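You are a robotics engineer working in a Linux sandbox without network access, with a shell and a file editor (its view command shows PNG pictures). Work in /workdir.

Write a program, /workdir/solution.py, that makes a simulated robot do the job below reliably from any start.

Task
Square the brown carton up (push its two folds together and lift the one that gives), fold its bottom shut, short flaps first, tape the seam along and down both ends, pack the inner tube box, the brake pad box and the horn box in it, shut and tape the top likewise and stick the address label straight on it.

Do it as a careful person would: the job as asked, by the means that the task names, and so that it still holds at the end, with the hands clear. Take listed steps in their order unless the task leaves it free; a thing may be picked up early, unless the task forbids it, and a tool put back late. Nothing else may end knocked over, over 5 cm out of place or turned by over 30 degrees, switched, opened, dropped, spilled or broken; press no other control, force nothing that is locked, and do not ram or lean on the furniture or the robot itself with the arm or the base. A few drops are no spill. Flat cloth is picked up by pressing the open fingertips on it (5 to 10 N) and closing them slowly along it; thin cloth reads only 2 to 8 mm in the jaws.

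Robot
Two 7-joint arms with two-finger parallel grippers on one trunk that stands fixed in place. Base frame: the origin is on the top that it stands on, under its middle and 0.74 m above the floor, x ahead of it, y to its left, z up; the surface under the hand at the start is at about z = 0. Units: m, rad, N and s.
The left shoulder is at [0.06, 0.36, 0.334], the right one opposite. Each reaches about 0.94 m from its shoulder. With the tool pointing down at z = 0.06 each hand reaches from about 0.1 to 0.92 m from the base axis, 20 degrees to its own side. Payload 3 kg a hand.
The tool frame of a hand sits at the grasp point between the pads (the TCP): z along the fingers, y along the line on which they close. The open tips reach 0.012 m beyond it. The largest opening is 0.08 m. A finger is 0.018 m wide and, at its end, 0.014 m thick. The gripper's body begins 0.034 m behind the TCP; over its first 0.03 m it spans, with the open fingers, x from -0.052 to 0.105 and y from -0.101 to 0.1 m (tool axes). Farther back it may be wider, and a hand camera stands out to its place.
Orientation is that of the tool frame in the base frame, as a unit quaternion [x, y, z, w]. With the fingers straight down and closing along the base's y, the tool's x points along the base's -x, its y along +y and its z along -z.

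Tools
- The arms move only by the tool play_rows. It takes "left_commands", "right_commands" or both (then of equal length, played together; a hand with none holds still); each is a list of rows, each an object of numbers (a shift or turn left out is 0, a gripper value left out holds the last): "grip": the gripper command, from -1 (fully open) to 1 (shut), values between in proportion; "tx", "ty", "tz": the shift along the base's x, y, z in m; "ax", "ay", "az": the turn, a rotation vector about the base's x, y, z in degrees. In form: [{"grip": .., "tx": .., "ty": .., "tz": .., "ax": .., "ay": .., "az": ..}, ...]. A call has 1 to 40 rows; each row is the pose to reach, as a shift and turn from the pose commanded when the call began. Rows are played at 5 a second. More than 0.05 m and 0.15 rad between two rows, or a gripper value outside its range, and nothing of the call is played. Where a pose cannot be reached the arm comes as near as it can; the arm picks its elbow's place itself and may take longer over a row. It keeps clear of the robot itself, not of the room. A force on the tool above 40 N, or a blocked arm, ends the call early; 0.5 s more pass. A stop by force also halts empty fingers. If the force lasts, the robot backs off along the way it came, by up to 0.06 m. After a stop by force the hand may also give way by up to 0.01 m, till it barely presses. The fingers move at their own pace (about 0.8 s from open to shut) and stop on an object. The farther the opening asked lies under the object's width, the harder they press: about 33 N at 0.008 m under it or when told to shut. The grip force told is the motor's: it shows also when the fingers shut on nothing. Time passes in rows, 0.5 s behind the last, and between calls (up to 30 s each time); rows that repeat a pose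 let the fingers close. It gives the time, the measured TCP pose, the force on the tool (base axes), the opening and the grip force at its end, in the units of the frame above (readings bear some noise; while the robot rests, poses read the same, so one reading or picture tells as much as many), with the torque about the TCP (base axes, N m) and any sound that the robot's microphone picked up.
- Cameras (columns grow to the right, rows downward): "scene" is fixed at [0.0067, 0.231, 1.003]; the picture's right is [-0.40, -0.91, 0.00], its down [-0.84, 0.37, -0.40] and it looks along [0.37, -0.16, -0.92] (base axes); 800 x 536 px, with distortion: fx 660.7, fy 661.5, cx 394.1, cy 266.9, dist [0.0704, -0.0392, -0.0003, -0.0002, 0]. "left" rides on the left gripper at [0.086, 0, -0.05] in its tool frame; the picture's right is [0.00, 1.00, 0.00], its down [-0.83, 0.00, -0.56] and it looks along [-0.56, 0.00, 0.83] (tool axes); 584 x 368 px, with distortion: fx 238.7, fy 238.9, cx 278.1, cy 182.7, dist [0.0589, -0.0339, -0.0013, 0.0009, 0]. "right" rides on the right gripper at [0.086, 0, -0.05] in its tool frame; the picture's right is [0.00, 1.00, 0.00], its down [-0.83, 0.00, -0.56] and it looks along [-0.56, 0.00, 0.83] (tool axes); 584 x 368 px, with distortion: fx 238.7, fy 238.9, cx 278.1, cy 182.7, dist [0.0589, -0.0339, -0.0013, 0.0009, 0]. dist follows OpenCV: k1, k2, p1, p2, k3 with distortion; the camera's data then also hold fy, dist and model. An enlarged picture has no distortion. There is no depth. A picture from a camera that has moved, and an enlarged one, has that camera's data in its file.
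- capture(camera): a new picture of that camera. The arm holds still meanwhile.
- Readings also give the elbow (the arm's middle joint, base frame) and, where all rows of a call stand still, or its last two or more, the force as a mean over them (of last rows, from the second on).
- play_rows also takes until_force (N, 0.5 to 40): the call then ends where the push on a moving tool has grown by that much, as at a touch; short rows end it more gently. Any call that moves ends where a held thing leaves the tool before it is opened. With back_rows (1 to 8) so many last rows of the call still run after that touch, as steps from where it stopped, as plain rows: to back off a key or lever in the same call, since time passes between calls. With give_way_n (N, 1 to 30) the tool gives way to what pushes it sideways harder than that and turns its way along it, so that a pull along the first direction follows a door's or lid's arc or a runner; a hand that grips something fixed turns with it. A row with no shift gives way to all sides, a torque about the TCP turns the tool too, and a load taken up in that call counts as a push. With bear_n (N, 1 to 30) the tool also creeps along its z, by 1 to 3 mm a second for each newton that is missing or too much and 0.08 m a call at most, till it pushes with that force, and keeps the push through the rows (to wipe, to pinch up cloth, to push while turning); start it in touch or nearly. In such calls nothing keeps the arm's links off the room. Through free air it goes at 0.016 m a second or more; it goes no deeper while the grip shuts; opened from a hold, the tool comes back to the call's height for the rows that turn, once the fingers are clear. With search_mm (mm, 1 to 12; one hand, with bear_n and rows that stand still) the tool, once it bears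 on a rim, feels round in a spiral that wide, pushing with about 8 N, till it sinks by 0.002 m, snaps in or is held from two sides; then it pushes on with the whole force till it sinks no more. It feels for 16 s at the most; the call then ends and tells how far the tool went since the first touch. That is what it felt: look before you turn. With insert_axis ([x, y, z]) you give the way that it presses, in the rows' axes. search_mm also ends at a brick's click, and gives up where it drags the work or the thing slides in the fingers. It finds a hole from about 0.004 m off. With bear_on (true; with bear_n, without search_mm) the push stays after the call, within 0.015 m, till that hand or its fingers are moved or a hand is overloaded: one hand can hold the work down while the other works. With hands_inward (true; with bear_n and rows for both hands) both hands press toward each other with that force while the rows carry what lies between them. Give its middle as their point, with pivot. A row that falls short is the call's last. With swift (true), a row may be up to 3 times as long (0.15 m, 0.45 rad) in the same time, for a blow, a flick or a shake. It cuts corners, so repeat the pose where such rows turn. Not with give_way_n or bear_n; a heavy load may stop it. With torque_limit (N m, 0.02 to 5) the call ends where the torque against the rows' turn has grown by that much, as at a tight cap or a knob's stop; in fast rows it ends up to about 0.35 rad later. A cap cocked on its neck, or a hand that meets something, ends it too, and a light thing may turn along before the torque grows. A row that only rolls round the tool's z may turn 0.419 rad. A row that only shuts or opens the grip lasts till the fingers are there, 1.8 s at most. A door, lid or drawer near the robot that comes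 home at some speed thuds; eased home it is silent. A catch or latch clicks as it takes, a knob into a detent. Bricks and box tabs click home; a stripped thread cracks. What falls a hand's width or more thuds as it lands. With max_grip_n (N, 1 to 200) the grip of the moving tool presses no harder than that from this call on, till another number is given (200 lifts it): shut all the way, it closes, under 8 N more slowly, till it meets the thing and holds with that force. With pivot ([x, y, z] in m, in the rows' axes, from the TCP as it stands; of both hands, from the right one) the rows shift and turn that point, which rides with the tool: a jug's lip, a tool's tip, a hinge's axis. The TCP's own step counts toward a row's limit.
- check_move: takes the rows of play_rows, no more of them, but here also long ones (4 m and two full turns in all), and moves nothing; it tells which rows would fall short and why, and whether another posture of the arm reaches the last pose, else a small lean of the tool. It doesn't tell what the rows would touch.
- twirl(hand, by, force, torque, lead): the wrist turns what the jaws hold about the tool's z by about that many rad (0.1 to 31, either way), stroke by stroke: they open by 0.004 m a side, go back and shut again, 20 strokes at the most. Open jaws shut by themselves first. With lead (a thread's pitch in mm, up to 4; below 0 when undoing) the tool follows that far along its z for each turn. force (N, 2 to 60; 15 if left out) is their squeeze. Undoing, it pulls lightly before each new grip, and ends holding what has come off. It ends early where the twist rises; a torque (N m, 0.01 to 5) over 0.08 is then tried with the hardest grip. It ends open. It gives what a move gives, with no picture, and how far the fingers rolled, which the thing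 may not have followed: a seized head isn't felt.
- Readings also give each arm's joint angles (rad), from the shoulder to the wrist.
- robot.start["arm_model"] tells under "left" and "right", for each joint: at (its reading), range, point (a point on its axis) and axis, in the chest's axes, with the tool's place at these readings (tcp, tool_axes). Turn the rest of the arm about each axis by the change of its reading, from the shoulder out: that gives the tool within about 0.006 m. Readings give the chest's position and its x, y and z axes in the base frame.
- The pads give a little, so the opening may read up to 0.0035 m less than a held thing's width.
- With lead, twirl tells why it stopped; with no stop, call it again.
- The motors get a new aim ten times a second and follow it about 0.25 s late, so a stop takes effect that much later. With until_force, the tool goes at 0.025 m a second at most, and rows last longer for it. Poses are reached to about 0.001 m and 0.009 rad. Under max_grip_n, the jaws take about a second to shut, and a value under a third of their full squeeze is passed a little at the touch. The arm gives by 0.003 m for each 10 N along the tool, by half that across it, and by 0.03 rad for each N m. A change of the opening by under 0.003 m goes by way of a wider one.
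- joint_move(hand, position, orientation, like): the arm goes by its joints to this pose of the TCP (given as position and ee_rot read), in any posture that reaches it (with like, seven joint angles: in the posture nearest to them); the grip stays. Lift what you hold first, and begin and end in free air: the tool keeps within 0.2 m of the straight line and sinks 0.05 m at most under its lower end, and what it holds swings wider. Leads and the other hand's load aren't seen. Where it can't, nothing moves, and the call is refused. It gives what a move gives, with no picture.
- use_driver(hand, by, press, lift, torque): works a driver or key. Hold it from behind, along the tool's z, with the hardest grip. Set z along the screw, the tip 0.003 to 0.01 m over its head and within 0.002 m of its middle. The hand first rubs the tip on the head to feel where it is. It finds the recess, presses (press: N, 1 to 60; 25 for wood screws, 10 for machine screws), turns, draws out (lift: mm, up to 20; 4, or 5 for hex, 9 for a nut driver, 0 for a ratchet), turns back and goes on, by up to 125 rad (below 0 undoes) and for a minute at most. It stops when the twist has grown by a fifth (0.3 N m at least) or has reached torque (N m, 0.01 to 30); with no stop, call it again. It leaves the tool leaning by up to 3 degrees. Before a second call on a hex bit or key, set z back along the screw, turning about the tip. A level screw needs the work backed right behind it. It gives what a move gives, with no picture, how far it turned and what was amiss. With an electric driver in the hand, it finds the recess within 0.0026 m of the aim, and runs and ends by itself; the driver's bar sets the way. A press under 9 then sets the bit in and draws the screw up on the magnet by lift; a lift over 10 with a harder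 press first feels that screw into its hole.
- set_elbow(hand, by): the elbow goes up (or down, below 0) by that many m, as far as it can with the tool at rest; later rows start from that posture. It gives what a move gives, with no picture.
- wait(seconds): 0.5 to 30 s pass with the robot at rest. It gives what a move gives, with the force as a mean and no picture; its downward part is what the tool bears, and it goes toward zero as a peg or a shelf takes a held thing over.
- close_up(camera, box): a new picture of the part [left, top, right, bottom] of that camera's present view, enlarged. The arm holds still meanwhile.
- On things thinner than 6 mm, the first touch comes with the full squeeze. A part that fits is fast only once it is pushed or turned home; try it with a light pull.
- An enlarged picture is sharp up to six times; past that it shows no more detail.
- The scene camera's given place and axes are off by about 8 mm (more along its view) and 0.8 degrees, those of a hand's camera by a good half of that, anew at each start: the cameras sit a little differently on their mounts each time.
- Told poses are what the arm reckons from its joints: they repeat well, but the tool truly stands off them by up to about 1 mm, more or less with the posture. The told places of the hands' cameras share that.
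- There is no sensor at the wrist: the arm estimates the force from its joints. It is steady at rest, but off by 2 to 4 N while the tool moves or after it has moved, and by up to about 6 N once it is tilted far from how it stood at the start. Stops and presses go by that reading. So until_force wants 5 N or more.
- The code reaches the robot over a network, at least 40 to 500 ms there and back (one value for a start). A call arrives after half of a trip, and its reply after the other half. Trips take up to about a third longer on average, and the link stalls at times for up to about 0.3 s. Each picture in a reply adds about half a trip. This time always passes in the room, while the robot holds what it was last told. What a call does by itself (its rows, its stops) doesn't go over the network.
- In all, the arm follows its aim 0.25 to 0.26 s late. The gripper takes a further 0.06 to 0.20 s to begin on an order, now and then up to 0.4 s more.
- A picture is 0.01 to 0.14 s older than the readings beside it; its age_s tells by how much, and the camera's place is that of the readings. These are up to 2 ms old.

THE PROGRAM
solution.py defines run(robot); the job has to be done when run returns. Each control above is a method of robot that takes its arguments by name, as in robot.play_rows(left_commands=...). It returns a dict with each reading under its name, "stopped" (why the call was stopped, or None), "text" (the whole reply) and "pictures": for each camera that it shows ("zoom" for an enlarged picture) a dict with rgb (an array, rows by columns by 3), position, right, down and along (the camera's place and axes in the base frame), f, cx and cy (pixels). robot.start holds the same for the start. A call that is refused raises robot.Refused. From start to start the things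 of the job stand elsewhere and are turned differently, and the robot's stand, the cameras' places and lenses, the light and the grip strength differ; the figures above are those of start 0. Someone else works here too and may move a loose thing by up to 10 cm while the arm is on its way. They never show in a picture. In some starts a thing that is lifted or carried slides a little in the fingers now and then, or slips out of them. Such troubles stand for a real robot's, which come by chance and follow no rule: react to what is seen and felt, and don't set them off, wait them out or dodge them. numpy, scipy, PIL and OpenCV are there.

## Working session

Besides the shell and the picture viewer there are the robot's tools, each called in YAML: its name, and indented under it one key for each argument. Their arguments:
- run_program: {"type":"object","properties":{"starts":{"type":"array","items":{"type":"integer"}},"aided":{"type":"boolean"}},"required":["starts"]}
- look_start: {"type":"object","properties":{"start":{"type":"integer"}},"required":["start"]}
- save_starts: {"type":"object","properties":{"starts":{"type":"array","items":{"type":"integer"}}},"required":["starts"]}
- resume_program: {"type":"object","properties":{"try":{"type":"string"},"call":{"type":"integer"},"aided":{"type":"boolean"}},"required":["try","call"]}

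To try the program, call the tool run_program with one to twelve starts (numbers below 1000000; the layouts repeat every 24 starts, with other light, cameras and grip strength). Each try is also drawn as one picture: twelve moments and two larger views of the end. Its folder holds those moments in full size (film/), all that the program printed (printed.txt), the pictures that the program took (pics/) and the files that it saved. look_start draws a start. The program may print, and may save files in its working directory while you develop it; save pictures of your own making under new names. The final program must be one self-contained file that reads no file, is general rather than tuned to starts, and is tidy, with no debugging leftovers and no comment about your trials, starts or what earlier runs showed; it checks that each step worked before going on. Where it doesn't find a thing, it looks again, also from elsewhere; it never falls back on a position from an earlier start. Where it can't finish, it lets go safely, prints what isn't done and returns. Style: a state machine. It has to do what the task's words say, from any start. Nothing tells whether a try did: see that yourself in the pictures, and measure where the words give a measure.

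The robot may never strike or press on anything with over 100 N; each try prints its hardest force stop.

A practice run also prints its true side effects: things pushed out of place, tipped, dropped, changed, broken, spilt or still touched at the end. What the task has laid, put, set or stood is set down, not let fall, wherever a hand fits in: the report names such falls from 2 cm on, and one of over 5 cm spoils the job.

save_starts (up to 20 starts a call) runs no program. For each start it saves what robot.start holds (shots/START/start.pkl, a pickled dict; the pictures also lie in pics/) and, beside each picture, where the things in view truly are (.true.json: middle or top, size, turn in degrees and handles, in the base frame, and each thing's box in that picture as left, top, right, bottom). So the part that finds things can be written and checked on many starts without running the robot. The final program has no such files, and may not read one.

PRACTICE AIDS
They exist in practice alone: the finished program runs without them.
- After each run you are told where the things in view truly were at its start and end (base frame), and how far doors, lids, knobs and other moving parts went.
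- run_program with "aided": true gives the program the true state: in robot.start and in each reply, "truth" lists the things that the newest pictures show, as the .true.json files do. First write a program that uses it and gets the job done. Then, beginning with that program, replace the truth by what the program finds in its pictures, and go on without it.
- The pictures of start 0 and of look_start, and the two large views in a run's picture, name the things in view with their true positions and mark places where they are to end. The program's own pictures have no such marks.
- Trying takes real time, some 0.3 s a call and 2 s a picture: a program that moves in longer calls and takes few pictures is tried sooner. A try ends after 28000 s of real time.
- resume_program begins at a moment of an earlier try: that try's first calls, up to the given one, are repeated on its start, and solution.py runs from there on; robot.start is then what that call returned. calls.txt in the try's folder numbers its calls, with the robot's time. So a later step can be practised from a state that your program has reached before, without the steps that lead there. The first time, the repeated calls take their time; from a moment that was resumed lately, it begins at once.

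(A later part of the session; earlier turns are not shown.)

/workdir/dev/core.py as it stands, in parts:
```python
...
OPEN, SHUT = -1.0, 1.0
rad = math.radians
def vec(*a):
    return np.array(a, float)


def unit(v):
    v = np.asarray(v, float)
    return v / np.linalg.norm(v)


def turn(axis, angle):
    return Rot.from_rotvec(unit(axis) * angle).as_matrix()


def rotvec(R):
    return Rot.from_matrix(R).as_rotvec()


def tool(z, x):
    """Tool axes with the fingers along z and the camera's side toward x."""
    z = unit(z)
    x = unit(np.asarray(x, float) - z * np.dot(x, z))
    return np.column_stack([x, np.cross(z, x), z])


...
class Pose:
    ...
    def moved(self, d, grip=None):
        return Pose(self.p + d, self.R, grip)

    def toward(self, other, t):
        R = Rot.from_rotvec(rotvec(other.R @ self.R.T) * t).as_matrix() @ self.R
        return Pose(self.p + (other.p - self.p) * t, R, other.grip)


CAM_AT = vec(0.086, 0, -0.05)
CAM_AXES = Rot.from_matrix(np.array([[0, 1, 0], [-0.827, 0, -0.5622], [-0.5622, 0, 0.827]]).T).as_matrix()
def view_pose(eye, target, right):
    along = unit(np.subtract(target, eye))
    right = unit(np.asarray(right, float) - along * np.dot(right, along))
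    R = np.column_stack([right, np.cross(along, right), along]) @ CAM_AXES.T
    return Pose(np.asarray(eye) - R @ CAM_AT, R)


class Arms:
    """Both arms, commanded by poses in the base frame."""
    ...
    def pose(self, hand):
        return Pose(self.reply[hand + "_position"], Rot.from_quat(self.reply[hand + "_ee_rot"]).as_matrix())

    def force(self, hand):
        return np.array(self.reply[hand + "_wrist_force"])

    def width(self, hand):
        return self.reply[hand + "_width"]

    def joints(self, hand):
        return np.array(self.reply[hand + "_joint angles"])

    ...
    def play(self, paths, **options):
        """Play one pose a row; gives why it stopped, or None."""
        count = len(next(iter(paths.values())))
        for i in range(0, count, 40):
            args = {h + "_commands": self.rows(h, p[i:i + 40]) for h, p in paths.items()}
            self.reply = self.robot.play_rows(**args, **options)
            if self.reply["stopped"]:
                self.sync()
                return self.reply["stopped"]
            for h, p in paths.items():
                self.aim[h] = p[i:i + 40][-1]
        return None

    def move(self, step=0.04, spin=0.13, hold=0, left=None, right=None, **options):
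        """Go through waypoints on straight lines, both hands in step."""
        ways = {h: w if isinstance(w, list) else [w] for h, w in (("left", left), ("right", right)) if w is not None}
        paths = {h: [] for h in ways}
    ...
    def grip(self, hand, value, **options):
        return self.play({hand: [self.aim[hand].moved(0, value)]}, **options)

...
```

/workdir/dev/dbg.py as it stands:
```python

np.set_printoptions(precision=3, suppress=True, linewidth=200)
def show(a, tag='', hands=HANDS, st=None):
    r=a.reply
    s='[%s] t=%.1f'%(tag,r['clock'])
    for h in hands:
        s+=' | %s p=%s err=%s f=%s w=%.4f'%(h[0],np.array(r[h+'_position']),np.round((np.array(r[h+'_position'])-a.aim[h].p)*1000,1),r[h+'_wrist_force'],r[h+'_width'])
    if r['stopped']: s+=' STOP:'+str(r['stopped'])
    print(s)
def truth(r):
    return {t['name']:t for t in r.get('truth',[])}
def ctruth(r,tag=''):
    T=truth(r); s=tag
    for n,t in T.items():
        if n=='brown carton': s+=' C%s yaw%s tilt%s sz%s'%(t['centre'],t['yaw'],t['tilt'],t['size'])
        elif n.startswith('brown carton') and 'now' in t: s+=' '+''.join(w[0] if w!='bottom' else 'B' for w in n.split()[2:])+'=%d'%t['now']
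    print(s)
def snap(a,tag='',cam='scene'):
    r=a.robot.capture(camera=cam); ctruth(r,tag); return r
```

run_program:
  starts: [0]
  aided: true

```text
start 0: the program ran to its end; ended at 19 s after 10 calls; force stops 1, the hardest at 40 N; side effects: pc carton right is still touched; pc carton back is still touched; pc carton left is still touched; pc tube is still touched; picture: runs/007_start0/film.png
truly, at the start (base frame, m): brown carton middle [0.3, 0.043, 0.002], turned -80.0 degrees; inner tube box middle [0.253, 0.3, 0.025], turned 164.0 degrees; brown carton inside top [0.256, 0.035, 0.084], turned -80.0 degrees; brake pad box middle [0.31, 0.409, 0.015], turned 62.0 degrees; horn box middle [0.419, 0.382, 0.023], turned -165.0 degrees; address label middle [0.425, 0.265, 0.075], turned -91.0 degrees; carton leaflet middle [0.626, -0.042, 0.133], turned -92.0 degrees; brown carton back top flap middle [0.418, -0.098, 0.011], turned to 0.0 degrees (shut 90.0, open 0.0); brown carton front top flap middle [0.39, 0.059, 0.002], turned to 0.0 degrees (shut 90.0, open 0.0); brown carton left top flap middle [0.38, 0.093, 0.008], turned to 0.0 degrees (shut 90.0, open 0.0); label feeder middle [0.451, 0.265, 0.038], turned -91.0 degrees; brown carton back wall middle [0.329, -0.114, 0.011], turned to 178.0 degrees (shut 90.0, open 0.0); brown carton left wall middle [0.294, 0.078, 0.008], turned to 2.0 degrees (shut 90.0, open 0.0)
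truly, at the end (base frame, m): brown carton middle [0.301, 0.042, 0.002], turned -80.0 degrees; inner tube box middle [0.254, 0.295, 0.028], turned 165.0 degrees; brake pad box middle [0.31, 0.409, 0.015], turned 62.0 degrees; horn box middle [0.419, 0.382, 0.023], turned -165.0 degrees; address label middle [0.425, 0.265, 0.075], turned -91.0 degrees; brown carton left wall middle [0.294, 0.079, 0.023], turned to 12.7 degrees (shut 90.0, open 0.0); brown carton right wall middle [0.335, -0.148, 0.019], turned to 12.7 degrees (shut 90.0, open 0.0); red tape gun middle [0.331, -0.331, 0.029], turned 2.0 degrees; brown carton left bottom flap middle [0.208, 0.064, 0.023], turned to 0.0 degrees (shut 90.0, open 0.0); brown carton left top flap middle [0.38, 0.094, 0.023], turned to 0.0 degrees (shut 90.0, open 0.0); brown carton back wall middle [0.328, -0.111, 0.041], turned to 167.3 degrees (shut 90.0, open 0.0); brown carton right top flap middle [0.421, -0.133, 0.019], turned to -0.0 degrees (shut 90.0, open 0.0); brown carton right bottom flap middle [0.248, -0.163, 0.019], turned to -0.0 degrees (shut 90.0, open 0.0); brown carton back top flap middle [0.418, -0.095, 0.041], turned to 0.0 degrees (shut 90.0, open 0.0); brown carton back bottom flap middle [0.238, -0.127, 0.041], turned to 0.0 degrees (shut 90.0, open 0.0); brown carton front bottom flap middle [0.211, 0.026, 0.002], turned to 0.0 degrees (shut 90.0, open 0.0)
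truly, parts that move: brown carton back top flap turns from 90 (shut) to 0 (open) degrees: 0 at the start, 0 to 0 on the way, 0 at the end; brown carton front top flap turns from 90 (shut) to 0 (open) degrees: 0 at the start, 0 to 0 on the way, 0 at the end; brown carton left top flap turns from 90 (shut) to 0 (open) degrees: 0 at the start, 0 to 0 on the way, 0 at the end; brown carton back wall turns from 90 (shut) to 0 (open) degrees: 178 at the start, 167.3 to 178 on the way, 167.3 at the end; brown carton left wall turns from 90 (shut) to 0 (open) degrees: 2 at the start, 2 to 12.7 on the way, 12.7 at the end; brown carton left bottom flap turns from 90 (shut) to 0 (open) degrees: 0 at the start, 0 to 0 on the way, 0 at the end; brown carton back bottom flap turns from 90 (shut) to 0 (open) degrees: 0 at the start, 0 to 0 on the way, 0 at the end; brown carton front bottom flap turns from 90 (shut) to 0 (open) degrees: 0 at the start, 0 to 0 on the way, 0 at the end
edge d=0.000 F 3 2 z 0.002 tilt 0 lw 2.0 bz 0.011 
edge d=0.003 F 5 6 z 0.002 tilt 0 lw 2.0 bz 0.011 
edge d=0.006 F 13 15 z 0.002 tilt 0 lw 2.0 bz 0.011 
edge d=0.009 F 20 21 z 0.002 tilt 0 lw 2.0 bz 0.011 
 lift F 22 20 z 0.002 tilt 0 lw 5.3 bz 0.021 
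 lift F 21 19 z 0.002 tilt 0 lw 8.9 bz 0.03 
 lift F 18 16 z 0.002 tilt 0 lw 12.7 bz 0.041 
 C[0.301, 0.042, 0.002] yaw-80.0 tilt0 sz[0.23, 0.101, 0.004] lw=12 lBf=0 ltf=0 bw=167 btf=0 bBf=0 fBf=0 ftf=0
```

```bash
cd /workdir
cat > dev/e4.py <<'E'
def run(robot):
    a=Arms(robot)
    T=truth(a.reply)
    c=vec(*T['brown carton']['centre']); c[2]=0
    e1=vec(*T['brown carton back wall']['pivot'])-c; e1[2]=0; e1=unit(e1); e2=np.cross(Z,e1)
    def st(tag):
        T=truth(a.reply); c=T['brown carton']
        print(tag,'FL %.1f %.1f FR %.1f %.1f'%(-a.force('left')@e1,a.force('left')[2],a.force('right')@e1,a.force('right')[2]),'errR',np.round((a.pose('right').p-a.aim['right'].p)@np.c_[e1,Z]*1e3,1),'z %.3f'%c['centre'][2],'tilt',c['tilt'],'lw',T['brown carton left wall']['now'],a.reply['stopped'] or '')
        return T['brown carton left wall']['now']
    def fp(edge,out,tilt):
        z=-Z*math.cos(tilt)-out*math.sin(tilt); R=tool(z,out)
        return Pose(edge-R@vec(-0.009,0,0.012),R,SHUT)
    a.move(left=fp(c-0.135*e1+0.2*Z,-e1,0),right=[Pose([0.42,-0.1,0.32],a.aim['right'].R),fp(c+0.295*e1+0.2*Z,e1,0)])
    tl,tr,zl,zr=rad(8),rad(8),0.0035,0.0085
    L=c-0.115*e1; K=c+0.115*e1; Rr=c+0.275*e1
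    a.move(left=[fp(L-0.01*e1+0.03*Z,-e1,tl),fp(L-0.01*e1+zl*Z,-e1,tl)],right=[fp(Rr+0.01*e1+0.03*Z,e1,tr),fp(Rr+0.01*e1+zr*Z,e1,tr)],step=0.02,hold=2); st('down')
    a.move(left=fp(L+0.007*e1+zl*Z,-e1,tl),right=fp(Rr-0.007*e1+zr*Z,e1,tr),step=0.003,hold=2); st('push')
    for al,d in ((6,.007),(12,.007),(20,.005),(30,.003),(40,0.002),(50,0.001),(60,0.0),(68,0.0)):
        al=rad(al)
        tl=min(rad(18),max(tl,al-rad(45)))
        a.move(left=fp(L+d*e1+zl*Z,-e1,tl),right=fp(K+(0.16*math.cos(al)-d)*e1+(0.003+0.16*math.sin(al))*Z,e1,tr),step=0.006,hold=2); st('al %d'%round(math.degrees(al)))
    snap(a)
    for k in range(4):
        a.move(right=a.aim['right'].moved(0.02*e1-0.005*Z),step=0.005,hold=2); st('rel')
    a.reply=robot.wait(seconds=10); st('wait')
    snap(a)
E
cat dev/core.py dev/dbg.py dev/e4.py > solution.py
```

```text
(no output)
```

run_program:
  starts: [9]
  aided: true

```text
start 9: the program crashed; ended at 0 s after 0 calls; force stops 0; side effects: none; picture: runs/008_start9/film.png
truly, at the start (base frame, m): brown carton middle [0.274, 0.002, 0.002], turned -95.0 degrees; inner tube box middle [0.166, 0.228, 0.025], turned -87.0 degrees; brown carton inside top [0.23, 0.006, 0.084], turned -95.0 degrees; brake pad box middle [0.299, 0.239, 0.015], turned -68.0 degrees; horn box middle [0.369, 0.428, 0.023], turned 175.0 degrees; address label middle [0.469, 0.287, 0.075], turned -112.0 degrees; carton leaflet middle [0.593, -0.046, 0.133], turned -89.0 degrees; label feeder middle [0.493, 0.277, 0.038], turned -112.0 degrees; brown carton left top flap middle [0.364, 0.03, 0.008], turned to 0.0 degrees (shut 90.0, open 0.0); brown carton front top flap middle [0.365, -0.006, 0.002], turned to 0.0 degrees (shut 90.0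, open 0.0); brown carton back top flap middle [0.352, -0.165, 0.011], turned to 0.0 degrees (shut 90.0, open 0.0); brown carton left wall middle [0.277, 0.037, 0.008], turned to 2.0 degrees (shut 90.0, open 0.0)
truly, at the end (base frame, m): brown carton middle [0.274, 0.002, 0.002], turned -95.0 degrees; inner tube box middle [0.166, 0.228, 0.025], turned -87.0 degrees; brown carton inside top [0.23, 0.006, 0.084], turned -95.0 degrees; brake pad box middle [0.299, 0.239, 0.015], turned -68.0 degrees; horn box middle [0.369, 0.428, 0.023], turned 175.0 degrees; address label middle [0.469, 0.287, 0.075], turned -112.0 degrees; carton leaflet middle [0.593, -0.046, 0.133], turned -89.0 degrees; label feeder middle [0.493, 0.277, 0.038], turned -112.0 degrees; brown carton left top flap middle [0.364, 0.03, 0.008], turned to 0.0 degrees (shut 90.0, open 0.0); brown carton front top flap middle [0.365, -0.006, 0.002], turned to 0.0 degrees (shut 90.0, open 0.0); brown carton back top flap middle [0.352, -0.165, 0.011], turned to 0.0 degrees (shut 90.0, open 0.0); brown carton left wall middle [0.277, 0.037, 0.008], turned to 2.0 degrees (shut 90.0, open 0.0)
truly, parts that move: brown carton left top flap turns from 90 (shut) to 0 (open) degrees: 0 at the start, 0 to 0 on the way, 0 at the end; brown carton front top flap turns from 90 (shut) to 0 (open) degrees: 0 at the start, 0 to 0 on the way, 0 at the end; brown carton back top flap turns from 90 (shut) to 0 (open) degrees: 0 at the start, 0 to 0 on the way, 0 at the end; brown carton left wall turns from 90 (shut) to 0 (open) degrees: 2 at the start, 2 to 2 on the way, 2 at the end
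Traceback (most recent call last):
  File "solution.py", line 161, in run
    e1=vec(*T['brown carton back wall']['pivot'])-c; e1[2]=0; e1=unit(e1); e2=np.cross(Z,e1)
            ~^^^^^^^^^^^^^^^^^^^^^^^^^^
KeyError: 'brown carton back wall'
```

```bash
cd /workdir; sed -i "s|e1=vec(\*T\['brown carton back wall'\]\['pivot'\])-c; e1\[2\]=0; e1=unit(e1);|e1=turn(Z,rad(T['brown carton']['yaw']))@X;|" dev/e4.py; cat dev/core.py dev/dbg.py dev/e4.py > solution.py
```

```text
(no output)
```

run_program:
  starts: [9]
  aided: true

```text
start 9: the program ran to its end; ended at 43 s after 18 calls; force stops 0; side effects: none; picture: runs/009_start9/film.png
truly, at the start (base frame, m): brown carton middle [0.274, 0.002, 0.002], turned -95.0 degrees; inner tube box middle [0.166, 0.228, 0.025], turned -87.0 degrees; brown carton inside top [0.23, 0.006, 0.084], turned -95.0 degrees; brake pad box middle [0.299, 0.239, 0.015], turned -68.0 degrees; horn box middle [0.369, 0.428, 0.023], turned 175.0 degrees; address label middle [0.469, 0.287, 0.075], turned -112.0 degrees; carton leaflet middle [0.593, -0.046, 0.133], turned -89.0 degrees; label feeder middle [0.493, 0.277, 0.038], turned -112.0 degrees; brown carton left top flap middle [0.364, 0.03, 0.008], turned to 0.0 degrees (shut 90.0, open 0.0); brown carton front top flap middle [0.365, -0.006, 0.002], turned to 0.0 degrees (shut 90.0, open 0.0); brown carton back top flap middle [0.352, -0.165, 0.011], turned to 0.0 degrees (shut 90.0, open 0.0); brown carton left wall middle [0.277, 0.037, 0.008], turned to 2.0 degrees (shut 90.0, open 0.0)
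truly, at the end (base frame, m): brown carton middle [0.274, 0.002, 0.002], turned -95.0 degrees; inner tube box middle [0.166, 0.228, 0.025], turned -87.0 degrees; brown carton inside top [0.23, 0.006, 0.084], turned -95.0 degrees; brake pad box middle [0.299, 0.239, 0.015], turned -68.0 degrees; horn box middle [0.369, 0.428, 0.023], turned 175.0 degrees; address label middle [0.469, 0.287, 0.075], turned -112.0 degrees; brown carton left wall middle [0.277, 0.037, 0.008], turned to 2.0 degrees (shut 90.0, open 0.0); brown carton left top flap middle [0.364, 0.03, 0.008], turned to 0.0 degrees (shut 90.0, open 0.0); brown carton left bottom flap middle [0.19, 0.044, 0.008], turned to 0.0 degrees (shut 90.0, open 0.0); brown carton front top flap middle [0.365, -0.006, 0.002], turned to 0.0 degrees (shut 90.0, open 0.0); brown carton front bottom flap middle [0.183, 0.009, 0.002], turned to 0.0 degrees (shut 90.0, open 0.0); label feeder middle [0.493, 0.277, 0.038], turned -112.0 degrees; brown carton back wall middle [0.261, -0.157, 0.011], turned to 178.0 degrees (shut 90.0, open 0.0); brown carton back top flap middle [0.352, -0.165, 0.011], turned to 0.0 degrees (shut 90.0, open 0.0); brown carton back bottom flap middle [0.17, -0.15, 0.011], turned to 0.0 degrees (shut 90.0, open 0.0); carton leaflet middle [0.593, -0.046, 0.133], turned -89.0 degrees
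truly, parts that move: brown carton left top flap turns from 90 (shut) to 0 (open) degrees: 0 at the start, 0 to 0 on the way, 0 at the end; brown carton front top flap turns from 90 (shut) to 0 (open) degrees: 0 at the start, 0 to 0 on the way, 0 at the end; brown carton back top flap turns from 90 (shut) to 0 (open) degrees: 0 at the start, 0 to 0 on the way, 0 at the end; brown carton left wall turns from 90 (shut) to 0 (open) degrees: 2 at the start, 2 to 2 on the way, 2 at the end; brown carton back wall turns from 90 (shut) to 0 (open) degrees: 178 at the start, 178 to 178 on the way, 178 at the end; brown carton left bottom flap turns from 90 (shut) to 0 (open) degrees: 0 at the start, 0 to 0 on the way, 0 at the end; brown carton back bottom flap turns from 90 (shut) to 0 (open) degrees: 0 at the start, 0 to 0 on the way, 0 at the end; brown carton front bottom flap turns from 90 (shut) to 0 (open) degrees: 0 at the start, 0 to 0 on the way, 0 at the end
down FL -0.7 0.1 FR 0.7 0.5 errR [-26.2 209.8] z 0.002 tilt 0 lw 2.0 
push FL 0.2 -0.1 FR 2.7 -0.1 errR [-25.9 210.2] z 0.002 tilt 0 lw 2.0 
al 6 FL -0.0 0.2 FR 1.4 -0.3 errR [-26.6 209.9] z 0.002 tilt 0 lw 2.0 
al 12 FL 0.9 0.3 FR 1.1 -1.9 errR [-26.1 210.6] z 0.002 tilt 0 lw 2.0 
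al 20 FL 0.6 0.4 FR 0.8 -0.8 errR [-26.2 209.7] z 0.002 tilt 0 lw 2.0 
al 30 FL 0.2 -0.1 FR 0.9 -0.8 errR [-26.1 210.4] z 0.002 tilt 0 lw 2.0 
al 40 FL 0.8 -0.3 FR 2.0 -0.3 errR [-26.5 210.4] z 0.002 tilt 0 lw 2.0 
al 50 FL 1.4 0.1 FR 1.8 -0.6 errR [-26.3 210.4] z 0.002 tilt 0 lw 2.0 
al 60 FL -0.4 -0.6 FR 1.3 -1.1 errR [-25.9 210.5] z 0.002 tilt 0 lw 2.0 
al 68 FL -0.4 0.4 FR 1.3 -0.1 errR [-26.2 210.3] z 0.002 tilt 0 lw 2.0 
 C[0.274, 0.002, 0.002] yaw-95.0 tilt0 sz[0.23, 0.101, 0.004] lw=2 ltf=0 lBf=0 ftf=0 fBf=0 bw=178 btf=0 bBf=0
rel FL 0.3 0.0 FR -0.0 -0.8 errR [-26.2 210.2] z 0.002 tilt 0 lw 2.0 
rel FL -0.1 -0.2 FR 0.0 -0.5 errR [-26.6 210.5] z 0.002 tilt 0 lw 2.0 
rel FL 0.1 -0.3 FR 0.2 0.0 errR [-26.7 210.2] z 0.002 tilt 0 lw 2.0 
rel FL -0.1 0.0 FR -0.7 0.3 errR [-26.  210.2] z 0.002 tilt 0 lw 2.0 
wait FL -0.7 -0.4 FR -0.8 0.7 errR [-26.  210.1] z 0.002 tilt 0 lw 2.0 
 C[0.274, 0.002, 0.002] yaw-95.0 tilt0 sz[0.23, 0.101, 0.004] lw=2 ltf=0 lBf=0 ftf=0 fBf=0 bw=178 btf=0 bBf=0
```

```bash
cd /workdir; cat > dev/kin.py <<'E'


# Arm geometry. Joint readings are mapped onto the usual link frames of the arm.
SHOULDER = {"left": vec(0.06, 0.36, 0.334), "right": vec(0.06, -0.36, 0.334)}
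UPPER, FORE, CRANK, WRIST, HAND = 0.316, 0.384, 0.0825, 0.088, 0.2072
JOINT_LO = vec(-2.862, -1.728, -2.862, 0.105, -2.862, -0.576, -3.648)
JOINT_HI = vec(2.862, 1.728, 2.862, 3.037, 2.862, 3.124, 2.077)
MIRROR = np.diag([1.0, -1.0, 1.0])


def _rot(axis, q):
    c, s = np.cos(q), np.sin(q)
    R = np.zeros(np.shape(q) + (3, 3))
    i, j = (axis + 1) % 3, (axis + 2) % 3
    R[..., axis, axis] = 1
    R[..., i, i], R[..., i, j], R[..., j, i], R[..., j, j] = c, -s, s, c
    return R


def forward(hand, q):
    """Elbow, wrist, flange and TCP points and the tool axes for joint angles q (..., 7)."""
    q = np.asarray(q, float)
    R = _rot(2, q[..., 0]) @ _rot(1, q[..., 1]) @ _rot(2, q[..., 2])
    elbow = R @ vec(CRANK, 0, UPPER)
    R = R @ _rot(1, q[..., 3])
    wrist = elbow + R @ vec(-CRANK, 0, FORE)
    R = R @ _rot(2, q[..., 4]) @ _rot(1, q[..., 5] - math.pi)
    flange = wrist + R @ vec(WRIST, 0, 0)
    R = R @ _rot(2, -q[..., 6]) @ np.diag([-1.0, 1.0, -1.0])
    points = np.stack([elbow, wrist, flange, flange + R[..., 2] * HAND], -2)
    if hand == "left":
        points, R = points @ MIRROR, MIRROR @ R @ MIRROR
    return points + SHOULDER[hand], R
E
python3 - <<'E'
exec(open('dev/core.py').read()+open('dev/kin.py').read())
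np.set_printoptions(precision=4,suppress=True)
for h,q in [('left',[-0.393,-0.513,-0.007,2.539,-0.003,1.117,-0.396]),('right',[0.555,0.236,0.084,1.782,-0.021,1.126,0.648]),('right',[0.733,-0.764,-0.201,2.78,1.002,0.796,-1.641]),('right',[0.962,-0.775,-1.557,2.531,-0.738,0.932,-1.566])]:
    P,R=forward(h,q); print(P,R,sep='\n')
print(view_pose(vec(0.35,-0.18,0.36),vec(0.35,0.12,0.36),-X).R)
E
```

```text
[[-0.0171  0.3287  0.6498]
 [ 0.3342  0.4765  0.5551]
 [ 0.4154  0.5106  0.555 ]
 [ 0.4152  0.5103  0.3478]]
[[-1.     -0.0018 -0.001 ]
 [-0.0018  1.     -0.0012]
 [ 0.001  -0.0012 -1.    ]]
[[ 0.1871 -0.2731  0.622 ]
 [ 0.4932 -0.0445  0.5307]
 [ 0.5634  0.0084  0.5305]
 [ 0.5631  0.0084  0.3233]]
[[-1.      0.0023 -0.0016]
 [ 0.0023  1.     -0.0004]
 [ 0.0016 -0.0004 -1.    ]]
[[-0.0481 -0.4795  0.6181]
 [ 0.2621 -0.2575  0.5242]
 [ 0.3498 -0.2611  0.5192]
 [ 0.3502 -0.09    0.4023]]
[[-0.0008 -1.      0.002 ]
 [-0.5639  0.0021  0.8258]
 [-0.8258 -0.0004 -0.5639]]
[[ 0.0017 -0.5879  0.5606]
 [ 0.3463 -0.5967  0.3724]
 [ 0.4343 -0.596   0.3723]
 [ 0.4338 -0.547   0.171 ]]
[[ 0.0022 -1.     -0.0024]
 [-0.9716 -0.0027  0.2367]
 [-0.2367  0.0018 -0.9716]]
[[ 0.     -1.      0.    ]
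 [-0.5622  0.      0.827 ]
 [-0.827   0.     -0.5622]]
```

```bash
cd /workdir; cat >> dev/kin.py <<'E'


def inverse(hand, pose, q7):
    """All joint solutions (4, len(q7), 7) for a pose, one set per last-joint angle; NaN where there is none."""
    p, R = pose.p - SHOULDER[hand], pose.R
    if hand == "left":
        p, R = MIRROR @ p, MIRROR @ R @ MIRROR
    R6 = R @ np.diag([-1.0, 1.0, -1.0]) @ _rot(2, q7)
    wrist = p - HAND * R[:, 2] - WRIST * R6[..., 0]
    la, lb = math.hypot(CRANK, UPPER), math.hypot(CRANK, FORE)
    out = []
    with np.errstate(invalid="ignore"):
        q4 = math.atan2(CRANK, UPPER) + math.atan2(CRANK, FORE) + np.arccos(
            (np.sum(wrist ** 2, -1) - la ** 2 - lb ** 2) / (2 * la * lb))
        v4 = _rot(1, -q4) @ vec(CRANK, 0, UPPER) + vec(-CRANK, 0, FORE)
        v6 = np.einsum("nij,ni->nj", R6, wrist)
        mid, half = np.arctan2(-v6[:, 0], v6[:, 2]), np.arccos(v4[:, 2] / np.hypot(v6[:, 0], v6[:, 2]))
        for b in (mid + half, mid - half):
            w = np.einsum("nij,nj->ni", _rot(1, b), v6)
            q5 = np.arctan2(0, v4[:, 0]) - np.arctan2(w[:, 1], w[:, 0])
            R3 = R6 @ _rot(1, -b) @ _rot(2, -q5) @ _rot(1, -q4)
            for s in (1, -1):
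                q = np.stack([np.arctan2(s * R3[:, 1, 2], s * R3[:, 0, 2]), s * np.arccos(np.clip(R3[:, 2, 2], -1, 1)),
                              np.arctan2(s * R3[:, 2, 1], -s * R3[:, 2, 0]), q4, q5, b + math.pi, q7], -1)
                out.append(JOINT_LO + (q - JOINT_LO) % (2 * math.pi))
    out = np.array(out)
    out[~np.all(out <= JOINT_HI, -1)] = np.nan
    return out
E
python3 - <<'E'
exec(open('dev/core.py').read()+open('dev/kin.py').read())
np.set_printoptions(precision=3,suppress=True)
for h,q in [('left',[-0.393,-0.513,-0.007,2.539,-0.003,1.117,-0.396]),('right',[0.962,-0.775,-1.557,2.531,-0.738,0.932,-1.566])]:
    P,R=forward(h,q); print(inverse(h,Pose(P[3],R),np.array([q[6]]))[:,0])
s=open('dev/core.py').read()
s=s.replace('''            for h, p in paths.items():
                self.aim[h] = p[i:i + 40][-1]
''','''            for h, p in paths.items():
                self.aim[h] = p[i:i + 40][-1]
            extra = self.reply['text'].split('chest axes')[-1].split('\\n')[1:] + [l for l in self.reply['text'].split('\\n') if 'short' in l]
            if extra: print('EXTRA', extra)
''')
open('dev/core.py','w').write(s)
s=open('dev/e4.py').read()
s=s.replace("R=tool(z,out)\n        return Pose(edge-R@vec(-0.009,0,0.012),R,SHUT)","R=tool(z,-e1)\n        return Pose(edge-R@vec(0.009*np.sign(out@e1),0,0.012),R,SHUT)")
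open('dev/e4.py','w').write(s)
E
cat dev/core.py dev/dbg.py dev/e4.py > solution.py
```

```text
[[   nan    nan    nan    nan    nan    nan    nan]
 [   nan    nan    nan    nan    nan    nan    nan]
 [   nan    nan    nan    nan    nan    nan    nan]
 [-0.393 -0.513 -0.007  2.539 -0.003  1.117 -0.396]]
[[   nan    nan    nan    nan    nan    nan    nan]
 [   nan    nan    nan    nan    nan    nan    nan]
 [-2.18   0.775  1.585  2.531 -0.738  0.932 -1.566]
 [ 0.962 -0.775 -1.557  2.531 -0.738  0.932 -1.566]]
```

run_program:
  starts: [12]
  aided: true

```text
start 12: the program ran to its end; ended at 47 s after 18 calls; force stops 2, the hardest at 40 N; side effects: pc label feed is still touched; picture: runs/010_start12/film.png
truly, at the start (base frame, m): brown carton middle [0.371, 0.019, 0.002], turned -94.0 degrees; inner tube box middle [0.284, 0.276, 0.025], turned 4.0 degrees; brown carton inside top [0.327, 0.022, 0.084], turned -94.0 degrees; brake pad box middle [0.227, 0.378, 0.015], turned -121.0 degrees; horn box middle [0.392, 0.42, 0.023], turned -157.0 degrees; address label middle [0.499, 0.243, 0.075], turned -87.0 degrees; carton leaflet middle [0.634, -0.075, 0.133], turned -89.0 degrees; brown carton front top flap middle [0.462, 0.014, 0.002], turned to 0.0 degrees (shut 90.0, open 0.0); brown carton left top flap middle [0.461, 0.049, 0.008], turned to 0.0 degrees (shut 90.0, open 0.0); brown carton back top flap middle [0.452, -0.146, 0.011], turned to 0.0 degrees (shut 90.0, open 0.0); brown carton left wall middle [0.373, 0.054, 0.008], turned to 2.0 degrees (shut 90.0, open 0.0); brown carton back wall middle [0.361, -0.14, 0.011], turned to 178.0 degrees (shut 90.0, open 0.0); label feeder middle [0.525, 0.244, 0.038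], turned -87.0 degrees; brown carton left bottom flap middle [0.286, 0.06, 0.008], turned to 0.0 degrees (shut 90.0, open 0.0); brown carton front bottom flap middle [0.28, 0.025, 0.002], turned to 0.0 degrees (shut 90.0, open 0.0); brown carton back bottom flap middle [0.27, -0.134, 0.011], turned to 0.0 degrees (shut 90.0, open 0.0)
truly, at the end (base frame, m): brown carton middle [0.371, 0.019, 0.002], turned -94.0 degrees; inner tube box middle [0.284, 0.276, 0.025], turned 4.0 degrees; brown carton inside top [0.326, 0.022, 0.084], turned -94.0 degrees; brake pad box middle [0.227, 0.378, 0.015], turned -121.0 degrees; horn box middle [0.392, 0.42, 0.023], turned -157.0 degrees; address label middle [0.499, 0.243, 0.075], turned -87.0 degrees; brown carton left wall middle [0.374, 0.059, 0.03], turned to 17.8 degrees (shut 90.0, open 0.0); brown carton left top flap middle [0.461, 0.053, 0.03], turned to 0.0 degrees (shut 90.0, open 0.0); brown carton left bottom flap middle [0.286, 0.065, 0.03], turned to 0.0 degrees (shut 90.0, open 0.0); brown carton back wall middle [0.361, -0.132, 0.055], turned to 162.2 degrees (shut 90.0, open 0.0); brown carton front top flap middle [0.462, 0.013, 0.002], turned to 0.0 degrees (shut 90.0, open 0.0); brown carton front bottom flap middle [0.28, 0.026, 0.002], turned to 0.0 degrees (shut 90.0, open 0.0); brown carton right bottom flap middle [0.271, -0.166, 0.026], turned to -0.0 degrees (shut 90.0, open 0.0); brown carton back bottom flap middle [0.27, -0.126, 0.055], turned to 0.0 degrees (shut 90.0, open 0.0); brown carton back top flap middle [0.452, -0.139, 0.055], turned to 0.0 degrees (shut 90.0, open 0.0); red tape gun middle [0.328, -0.4, 0.029], turned 28.0 degrees
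truly, parts that move: brown carton front top flap turns from 90 (shut) to 0 (open) degrees: 0 at the start, 0 to 0 on the way, 0 at the end; brown carton left top flap turns from 90 (shut) to 0 (open) degrees: 0 at the start, 0 to 0 on the way, 0 at the end; brown carton back top flap turns from 90 (shut) to 0 (open) degrees: 0 at the start, 0 to 0 on the way, 0 at the end; brown carton left wall turns from 90 (shut) to 0 (open) degrees: 2 at the start, 2 to 67.6 on the way, 17.8 at the end; brown carton back wall turns from 90 (shut) to 0 (open) degrees: 178 at the start, 112.4 to 178 on the way, 162.2 at the end; brown carton left bottom flap turns from 90 (shut) to 0 (open) degrees: 0 at the start, 0 to 0 on the way, 0 at the end; brown carton front bottom flap turns from 90 (shut) to 0 (open) degrees: 0 at the start, 0 to 0 on the way, 0 at the end; brown carton back bottom flap turns from 90 (shut) to 0 (open) degrees: 0 at the start, 0 to 0 on the way, 0 at the end
down FL 0.3 0.2 FR 0.3 0.2 errR [0. 0.] z 0.002 tilt 0 lw 2.0 stopped in row 13 (left hand): the force on the tool passed its limit at 40 N (the readings are from after the stop); the commanded pose is now the measured one
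EXTRA ['stops so far: 1, the hardest at 40 N']
push FL 16.8 1.2 FR 17.8 1.0 errR [5.4 0.4] z 0.002 tilt 0 lw 2.0 
EXTRA ['stops so far: 1, the hardest at 40 N']
al 6 FL 17.5 0.7 FR 18.7 -0.4 errR [5.2 0. ] z 0.002 tilt 0 lw 5.9 
EXTRA ['stops so far: 1, the hardest at 40 N']
al 12 FL 18.3 0.5 FR 18.5 0.9 errR [5.  0.4] z 0.002 tilt 0 lw 12.1 
EXTRA ['stops so far: 1, the hardest at 40 N']
al 20 FL 11.8 -1.6 FR 14.4 1.4 errR [3.7 0.3] z 0.002 tilt 0 lw 20.0 
EXTRA ['stops so far: 1, the hardest at 40 N']
al 30 FL 6.3 -1.2 FR 7.6 1.2 errR [1.8 1.1] z 0.002 tilt 0 lw 30.2 
EXTRA ['stops so far: 1, the hardest at 40 N']
al 40 FL 5.2 0.2 FR 3.9 -0.3 errR [1.3 0.5] z 0.002 tilt 0 lw 40.0 
EXTRA ['stops so far: 1, the hardest at 40 N']
al 50 FL 2.5 -0.7 FR 4.4 -0.8 errR [-0.3  1. ] z 0.002 tilt 0 lw 50.2 
EXTRA ['stops so far: 1, the hardest at 40 N']
al 60 FL 4.4 8.3 FR 2.4 0.6 errR [0.2 0.5] z 0.003 tilt 1 lw 60.0 
al 68 FL -1.0 -1.5 FR 1.0 0.4 errR [0. 0.] z 0.004 tilt 1 lw 67.6 stopped in row 6 (left hand): the force on the tool passed its limit at 40 N (the readings are from after the stop); the commanded pose is now the measured one
 C[0.372, 0.02, 0.004] yaw-94.0 tilt1 sz[0.23, 0.101, 0.004] lw=67 ltf=0 lBf=0 bw=112 rBf=0 rtf=0 bBf=0 btf=0 ftf=0 fBf=0
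EXTRA ['stops so far: 2, the hardest at 40 N']
rel FL -1.1 0.3 FR 2.1 0.6 errR [ 0.3 -0.3] z 0.006 tilt 1 lw 57.8 
EXTRA ['stops so far: 2, the hardest at 40 N']
rel FL -2.3 0.4 FR -1.2 1.1 errR [ 0.  -0.4] z 0.002 tilt 0 lw 17.8 
EXTRA ['stops so far: 2, the hardest at 40 N']
rel FL -1.8 0.1 FR -0.4 1.1 errR [ 0.4 -0.5] z 0.002 tilt 0 lw 17.8 
EXTRA ['stops so far: 2, the hardest at 40 N']
rel FL -2.0 0.2 FR -2.4 -0.3 errR [ 0.1 -0.4] z 0.002 tilt 0 lw 17.8 
wait FL -2.1 0.4 FR -2.0 -0.2 errR [ 0.1 -0.3] z 0.002 tilt 0 lw 17.8 
 C[0.371, 0.019, 0.002] yaw-94.0 tilt0 sz[0.23, 0.101, 0.004] lw=17 ltf=0 lBf=0 bw=162 ftf=0 fBf=0 rBf=0 bBf=0 btf=0
```

```bash
cd /workdir
cat > dev/plan.py <<'E'
exec(open('/workdir/dev/core.py').read()+open('/workdir/dev/kin.py').read())
np.set_printoptions(precision=3,suppress=True,linewidth=200)
def spheres(hand,q):
    """centres (...,n,3), radii, group"""
    q=np.asarray(q,float); C=[];Rr=[];G=[]
    side=1 if hand=='right' else -1
    def add(g,o,R,pts):
        for x,y,z,r in pts: C.append(o+R@vec(x,y,z)); Rr.append(r); G.append(g)
    o=np.zeros(q.shape[:-1]+(3,))
    R=_rot(2,q[...,0])
    add(0,o,R,[(0,0,-0.28,0.1),(0,0,-0.19,0.07),(0,0,-0.11,0.07),(0,0.06,0,0.07),(0,-0.06,0,0.07)])
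    R=R@_rot(1,q[...,1])@_rot(2,q[...,2])
    add(1,o,R,[(0,0,0.09,0.07),(0,0,0.16,0.062),(0,0,0.22,0.062),(0.04,0,0.28,0.07),(CRANK,0.055,UPPER,0.06),(CRANK,-0.055,UPPER,0.06)])
    o=R@vec(CRANK,0,UPPER); R=R@_rot(1,q[...,3])
    add(2,o,R,[(-0.05,0,0.04,0.068),(-CRANK,0,0.11,0.06),(-CRANK,0,0.17,0.058)])
    o=o+R@vec(-CRANK,0,FORE); R=R@_rot(2,q[...,4])
    add(3,o,R,[(0,0.05*side,-0.16,0.04),(0,0.075*side,-0.11,0.038),(0,0.08*side,-0.06,0.04),(0,0.07*side,0,0.055)])
    R=R@_rot(1,q[...,5]-math.pi)
    add(4,o,R,[(0,0,0,0.052),(0.045,0,0,0.05),(WRIST,0,0.04,0.047),(WRIST,0,-0.02,0.047),(WRIST,0,-0.07,0.047)])
    o=o+R@vec(WRIST,0,0); R=R@_rot(2,-q[...,6])@np.diag([-1.0,1.0,-1.0]); o=o+R[...,2]*HAND
    add(5,o,R,[(0,y,z,0.026) for y in (-0.08,-0.04,0,0.04,0.08) for z in (-0.055,-0.09)]+[(0.092,0,-0.067,0.026),(0.055,0,-0.085,0.012),(-0.04,0,-0.064,0.025),(0,0,-0.005,0.016)])
    C=np.stack(C,-2)
    if hand=='left': C=C@MIRROR
    return C+SHOULDER[hand],np.array(Rr),np.array(G)
POLE=np.array([[-0.02,0,z] for z in np.arange(0.1,1.0,0.04)]+[[0.02,0,0.04],[-0.02,0,0.04]]); POLE_R=np.array([0.025]*(len(POLE)-2)+[0.055,0.055])
def dist(C,r,D,s):
    return np.linalg.norm(C[...,:,None,:]-D[...,None,:,:],axis=-1)-r[:,None]-s[None,:]
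def margins(hand,q,extra=None,leaf=0.49):
    C,r,G=spheres(hand,q); m={}
    m['self']=np.minimum(dist(C[...,G>=3,:],r[G>=3],C[...,G<=0,:],r[G<=0]).min((-1,-2)),dist(C[...,G>=5,:],r[G>=5],C[...,(G==1)|(G==2),:],r[(G==1)|(G==2)]).min((-1,-2)))
    m['self']=np.minimum(m['self'],dist(C[...,G>=5,:],r[G>=5],C[...,G==3,:],r[G==3]).min((-1,-2))+0.015)
    m['pole']=dist(C[...,G>0,:],r[G>0],POLE,POLE_R).min((-1,-2))
    A=C[...,(G>0)&(G<5),:]; ra=r[(G>0)&(G<5)]
    m['floor']=(A[...,2]-ra).min(-1)-0.075
    A=C[...,G>0,:]; ra=r[G>0]
    t=np.clip((A[...,0]-leaf)*0.589+A[...,2]*0.808,0,0.328)
    m['leaf']=(np.hypot(A[...,0]-leaf-t*0.589,A[...,2]-t*0.808)*np.sign(0.808*(leaf-A[...,0])+0.589*A[...,2]+(t>0.327))-ra).min(-1)
    m['lim']=np.minimum(q-JOINT_LO,JOINT_HI-q).min(-1)*0.2
    if extra is not None: m['other']=dist(C[...,G>0,:],r[G>0],*extra).min((-1,-2))
    return m
Q7=np.arange(-3.64,2.07,0.03)
def sols(hand,pose):
    q=inverse(hand,pose,Q7).reshape(-1,7); return q[~np.isnan(q[:,0])]
def score(hand,q,**k):
    return np.min(list(margins(hand,q,**k).values()),0)
def best(hand,pose,**k):
    q=sols(hand,pose)
    if not len(q): return None,-1
    s=score(hand,q,**k); return q[s.argmax()],s.max()
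def dense(ws,step=0.03,spin=0.1):
    out=[ws[0]]
    for a,b in zip(ws,ws[1:]):
        n=max(1,math.ceil(max(np.linalg.norm(a.p-b.p)/step,np.linalg.norm(rotvec(b.R@a.R.T))/spin)))
        out+=[a.toward(b,(k+1)/n) for k in range(n)]
    return out
def dp(hand,poses,jump=0.35,q0=None,**k):
    """max-min margin continuous path"""
    Q=[];B=[];V=None
    for i,p in enumerate(poses):
        q=sols(hand,p)
        if not len(q): return -1,None
        s=score(hand,q,**k)
        if V is None:
            V=s if q0 is None else np.where(np.abs(q-q0).max(1)<jump,s,-1); B.append(None)
        else:
            D=np.abs(q[:,None]-Q[-1][None]).max(-1)
            W=np.where(D<jump,V[None]-1e-3*D*D,-1); b=W.argmax(1); V=np.minimum(s,W.max(1)); B.append(b)
        Q.append(q)
    i=V.argmax(); v=V[i]; path=[]
    for q,b in zip(Q[::-1],B[::-1]):
        path.append(q[i]); i=b[i] if b is not None else 0
    return v,np.array(path[::-1])
def follow(hand,poses,q0):
    out=[]; q=np.array(q0)
    for p in poses:
        s=inverse(hand,p,np.clip(q[6]+np.arange(-0.4,0.4,0.004),-3.64,2.07)).reshape(-1,7); s=s[~np.isnan(s[:,0])]
        if not len(s): return np.array(out),False
        d=((s-q)**2).sum(1)
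        if d.min()>0.6: return np.array(out),False
        q=s[d.argmin()]; out.append(q)
    return np.array(out),True
def report(hand,path,**k):
    m=margins(hand,path,**k); return ' '.join('%s %.3f@%d'%(n,v.min(),v.argmin()) for n,v in m.items())
def gun_axes(u,phi):
    h=u*math.cos(phi)+Z*math.sin(phi); gz=np.cross(Z,u); gx=-h
    return np.column_stack([gx,np.cross(gz,gx),gz])
def grip_in_gun(x=-0.19,beta=0,flip=1):
    z=vec(math.sin(beta),0,-math.cos(beta)); return Pose([x,0.0335,0],tool(z,flip*X))
def on(G,o,g): return Pose(o+G@g.p,G@g.R)
def tape_path(c,u,top,g):
    L=0.131
    W=[(-L,top-0.055,95),(-L,top+0.012,95),(-0.06,top+0.012,80),(0.06,top+0.012,60),(L,top+0.012,35),(L,top-0.055,30)]
    return dense([on(gun_axes(u,rad(f)),vec(c[0],c[1],z)+u*s,g) for s,z,f in W],0.04,0.13)
E
cat > tmp/s1.py <<'E'
exec(open('/workdir/dev/plan.py').read())
import itertools
for beta in (-20,0,30):
  for flip in (1,-1):
    g=grip_in_gun(beta=rad(beta),flip=flip)
    for c in ((0.27,0.0),(0.33,0.0),(0.3,0.1)):
        row=[]
        for psi in (-60,-75,-90,-105,-120,-135,-150):
            u=turn(Z,rad(psi))@X
            row.append(min(dp('right',tape_path(c,u,top,g))[0] for top in (0.105,0.185)))
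        print(beta,flip,c,np.array(row))
E
time python3 tmp/s1.py
```

```text
-20 1 (0.27, 0.0) [-0.037 -0.016  0.01   0.003 -0.012 -0.043 -1.   ]
-20 1 (0.33, 0.0) [-0.086 -0.064 -0.028 -0.046 -0.061 -0.06  -0.044]
-20 1 (0.3, 0.1) [-1.    -1.    -0.004 -0.022 -0.037 -0.036 -1.   ]
-20 -1 (0.27, 0.0) [-0.037 -0.016  0.01   0.003 -0.012 -0.064 -1.   ]
-20 -1 (0.33, 0.0) [-0.086 -0.064 -0.028 -0.046 -0.061 -0.06  -0.044]
-20 -1 (0.3, 0.1) [-1.    -1.    -0.004 -0.022 -0.037 -0.036 -1.   ]
0 1 (0.27, 0.0) [-0.052 -0.018  0.034  0.039 -0.002 -1.    -1.   ]
0 1 (0.33, 0.0) [-0.101 -0.066 -0.015 -0.009 -0.025 -1.    -1.   ]
0 1 (0.3, 0.1) [-1.    -1.     0.009  0.015 -0.001 -1.    -1.   ]
0 -1 (0.27, 0.0) [-0.052 -0.018  0.034  0.039 -0.006 -1.    -1.   ]
0 -1 (0.33, 0.0) [-0.101 -0.066 -0.015 -0.009 -0.025 -0.051 -1.   ]
0 -1 (0.3, 0.1) [-1.    -1.     0.009  0.015 -0.001 -1.    -1.   ]
30 1 (0.27, 0.0) [-0.036  0.022  0.084  0.025 -1.    -1.    -1.   ]
30 1 (0.33, 0.0) [-0.085 -0.027  0.048  0.058 -1.    -1.    -1.   ]
30 1 (0.3, 0.1) [-1.    -1.    -1.     0.034 -1.    -1.    -1.   ]
30 -1 (0.27, 0.0) [-0.036  0.022  0.067  0.028 -0.063 -1.    -1.   ]
30 -1 (0.33, 0.0) [-0.085 -0.027  0.048  0.05  -0.01  -1.    -1.   ]
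30 -1 (0.3, 0.1) [-1.    -1.    -1.     0.047 -1.    -1.    -1.   ]
real	0m35.489s
user	0m31.771s
sys	0m1.733s
```

```bash
cd /workdir; python3 - <<'E'
s=open('dev/core.py').read()
s=s.replace('''            extra = self.reply['text'].split('chest axes')[-1].split('\\n')[1:] + [l for l in self.reply['text'].split('\\n') if 'short' in l]
''','''            extra = [l for l in self.reply['text'].split('chest axes')[-1].split('\\n')[1:] + [l for l in self.reply['text'].split('\\n') if 'short' in l] if 'so far' not in l]
''')
open('dev/core.py','w').write(s)
E
cat >> dev/dbg.py <<'E'
def gun_axes(u,phi):
    h=u*math.cos(phi)+Z*math.sin(phi); gz=np.cross(Z,u); gx=-h
    return np.column_stack([gx,np.cross(gz,gx),gz])
def grip_in_gun(x=-0.19,beta=0,flip=1):
    z=vec(math.sin(beta),0,-math.cos(beta)); return Pose([x,0.0335,0],tool(z,flip*X))
def on(G,o,g): return Pose(o+G@g.p,G@g.R)
def gtruth(a,tag,g,hand='right'):
    t=truth(a.reply).get('red tape gun'); P=a.pose(hand); G=P.R@g.R.T; o=P.p-G@g.p
    s='%s t=%.0f F=%s M=%s w=%.4f gf=%.0f'%(tag,a.reply['clock'],a.reply[hand+'_wrist_force'],a.reply[hand+'_moment'],a.width(hand),a.reply[hand+'_grip_force'])
    if t: s+=' off(gun mm)=%s'%np.round(G.T@(vec(*t['centre'])-o-G@vec(-0.1415,0.0505,0))*1e3)
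    print(s,a.reply['stopped'] or '')
def zoom_at(a,cam,P,size):
    pic=a.robot.start['pictures'].get(cam) if cam=='scene' else None
    if pic is None:
        h=a.pose(cam); R=h.R@CAM_AXES; pic=dict(position=h.p+h.R@CAM_AT,right=R[:,0],down=R[:,1],along=R[:,2],f=238.7,cx=280,cy=183); W,H=584,368
    else: H,W=pic['rgb'].shape[:2]
    d=np.asarray(P)-pic['position']; z=d@pic['along']; u=pic['f']*(d@pic['right'])/z+pic['cx']; v=pic['f']*(d@pic['down'])/z+pic['cy']
    w=pic['f']*size/z/2; h=w*H/W
    r=a.robot.close_up(camera=cam,box=[int(max(0,u-w)),int(max(0,v-h)),int(min(W,u+w)),int(min(H,v+h))])
    return r
E
cat > dev/e5.py <<'E'
def run(robot):
    a=Arms(robot)
    t=truth(a.reply)['red tape gun']
    G=turn(Z,rad(t['yaw'])); o=vec(*t['centre'])+G@vec(0.1415,-0.0505,0)
    g=grip_in_gun(-0.19,0,-1)
    P=on(G,o,g)
    a.move(right=[Pose([0.35,-0.2,0.3],P.R),P.moved(0.12*Z),P.moved(0)]); show(a,'at',['right'])
    a.grip('right',SHUT); gtruth(a,'shut',g)
    a.move(right=P.moved(0.03*Z),step=0.01,hold=3); gtruth(a,'lift',g)
    a.move(right=P.moved(0.1*Z+0.05*X),step=0.02,hold=3); gtruth(a,'lift',g)
    u=-Y
    Q=on(gun_axes(u,rad(80)),vec(0.27,-0.05,0.1),g)
    a.move(right=[P.moved(0.2*Z+0.08*X),Q],step=0.02,spin=0.1,hold=3); gtruth(a,'up',g); print(a.joints('right'))
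    snap(a)
    a.move(left=[Pose([0.3,0.28,0.2],tool(-Z,-X),SHUT),Pose([0.23,0.27,0.03],tool(-Z,-X))])
    a.move(left=Pose([0.23,0.27,0.012],tool(-Z,-X)),step=0.005,until_force=15); show(a,'hold',['left'])
    for z in (0.04,0.026,0.024,0.022,0.020,0.018):
        a.move(right=on(gun_axes(u,rad(80)),vec(0.28,0.08,z),g),step=0.02,hold=3); gtruth(a,'z%.3f'%z,g)
        if a.force('right')[2]>8+(-0): break
    zoom_at(a,'scene',[0.28,0.05,0.04],0.25)
    for y in (0.07,0.05,0.02,-0.02):
        a.move(right=on(gun_axes(u,rad(80)),vec(0.28,y,z),g),step=0.005,hold=3); gtruth(a,'y%.3f'%y,g)
    zoom_at(a,'scene',[0.28,0.03,0.04],0.25)
E
cat dev/core.py dev/dbg.py dev/e5.py > solution.py
```

```text
(no output)
```

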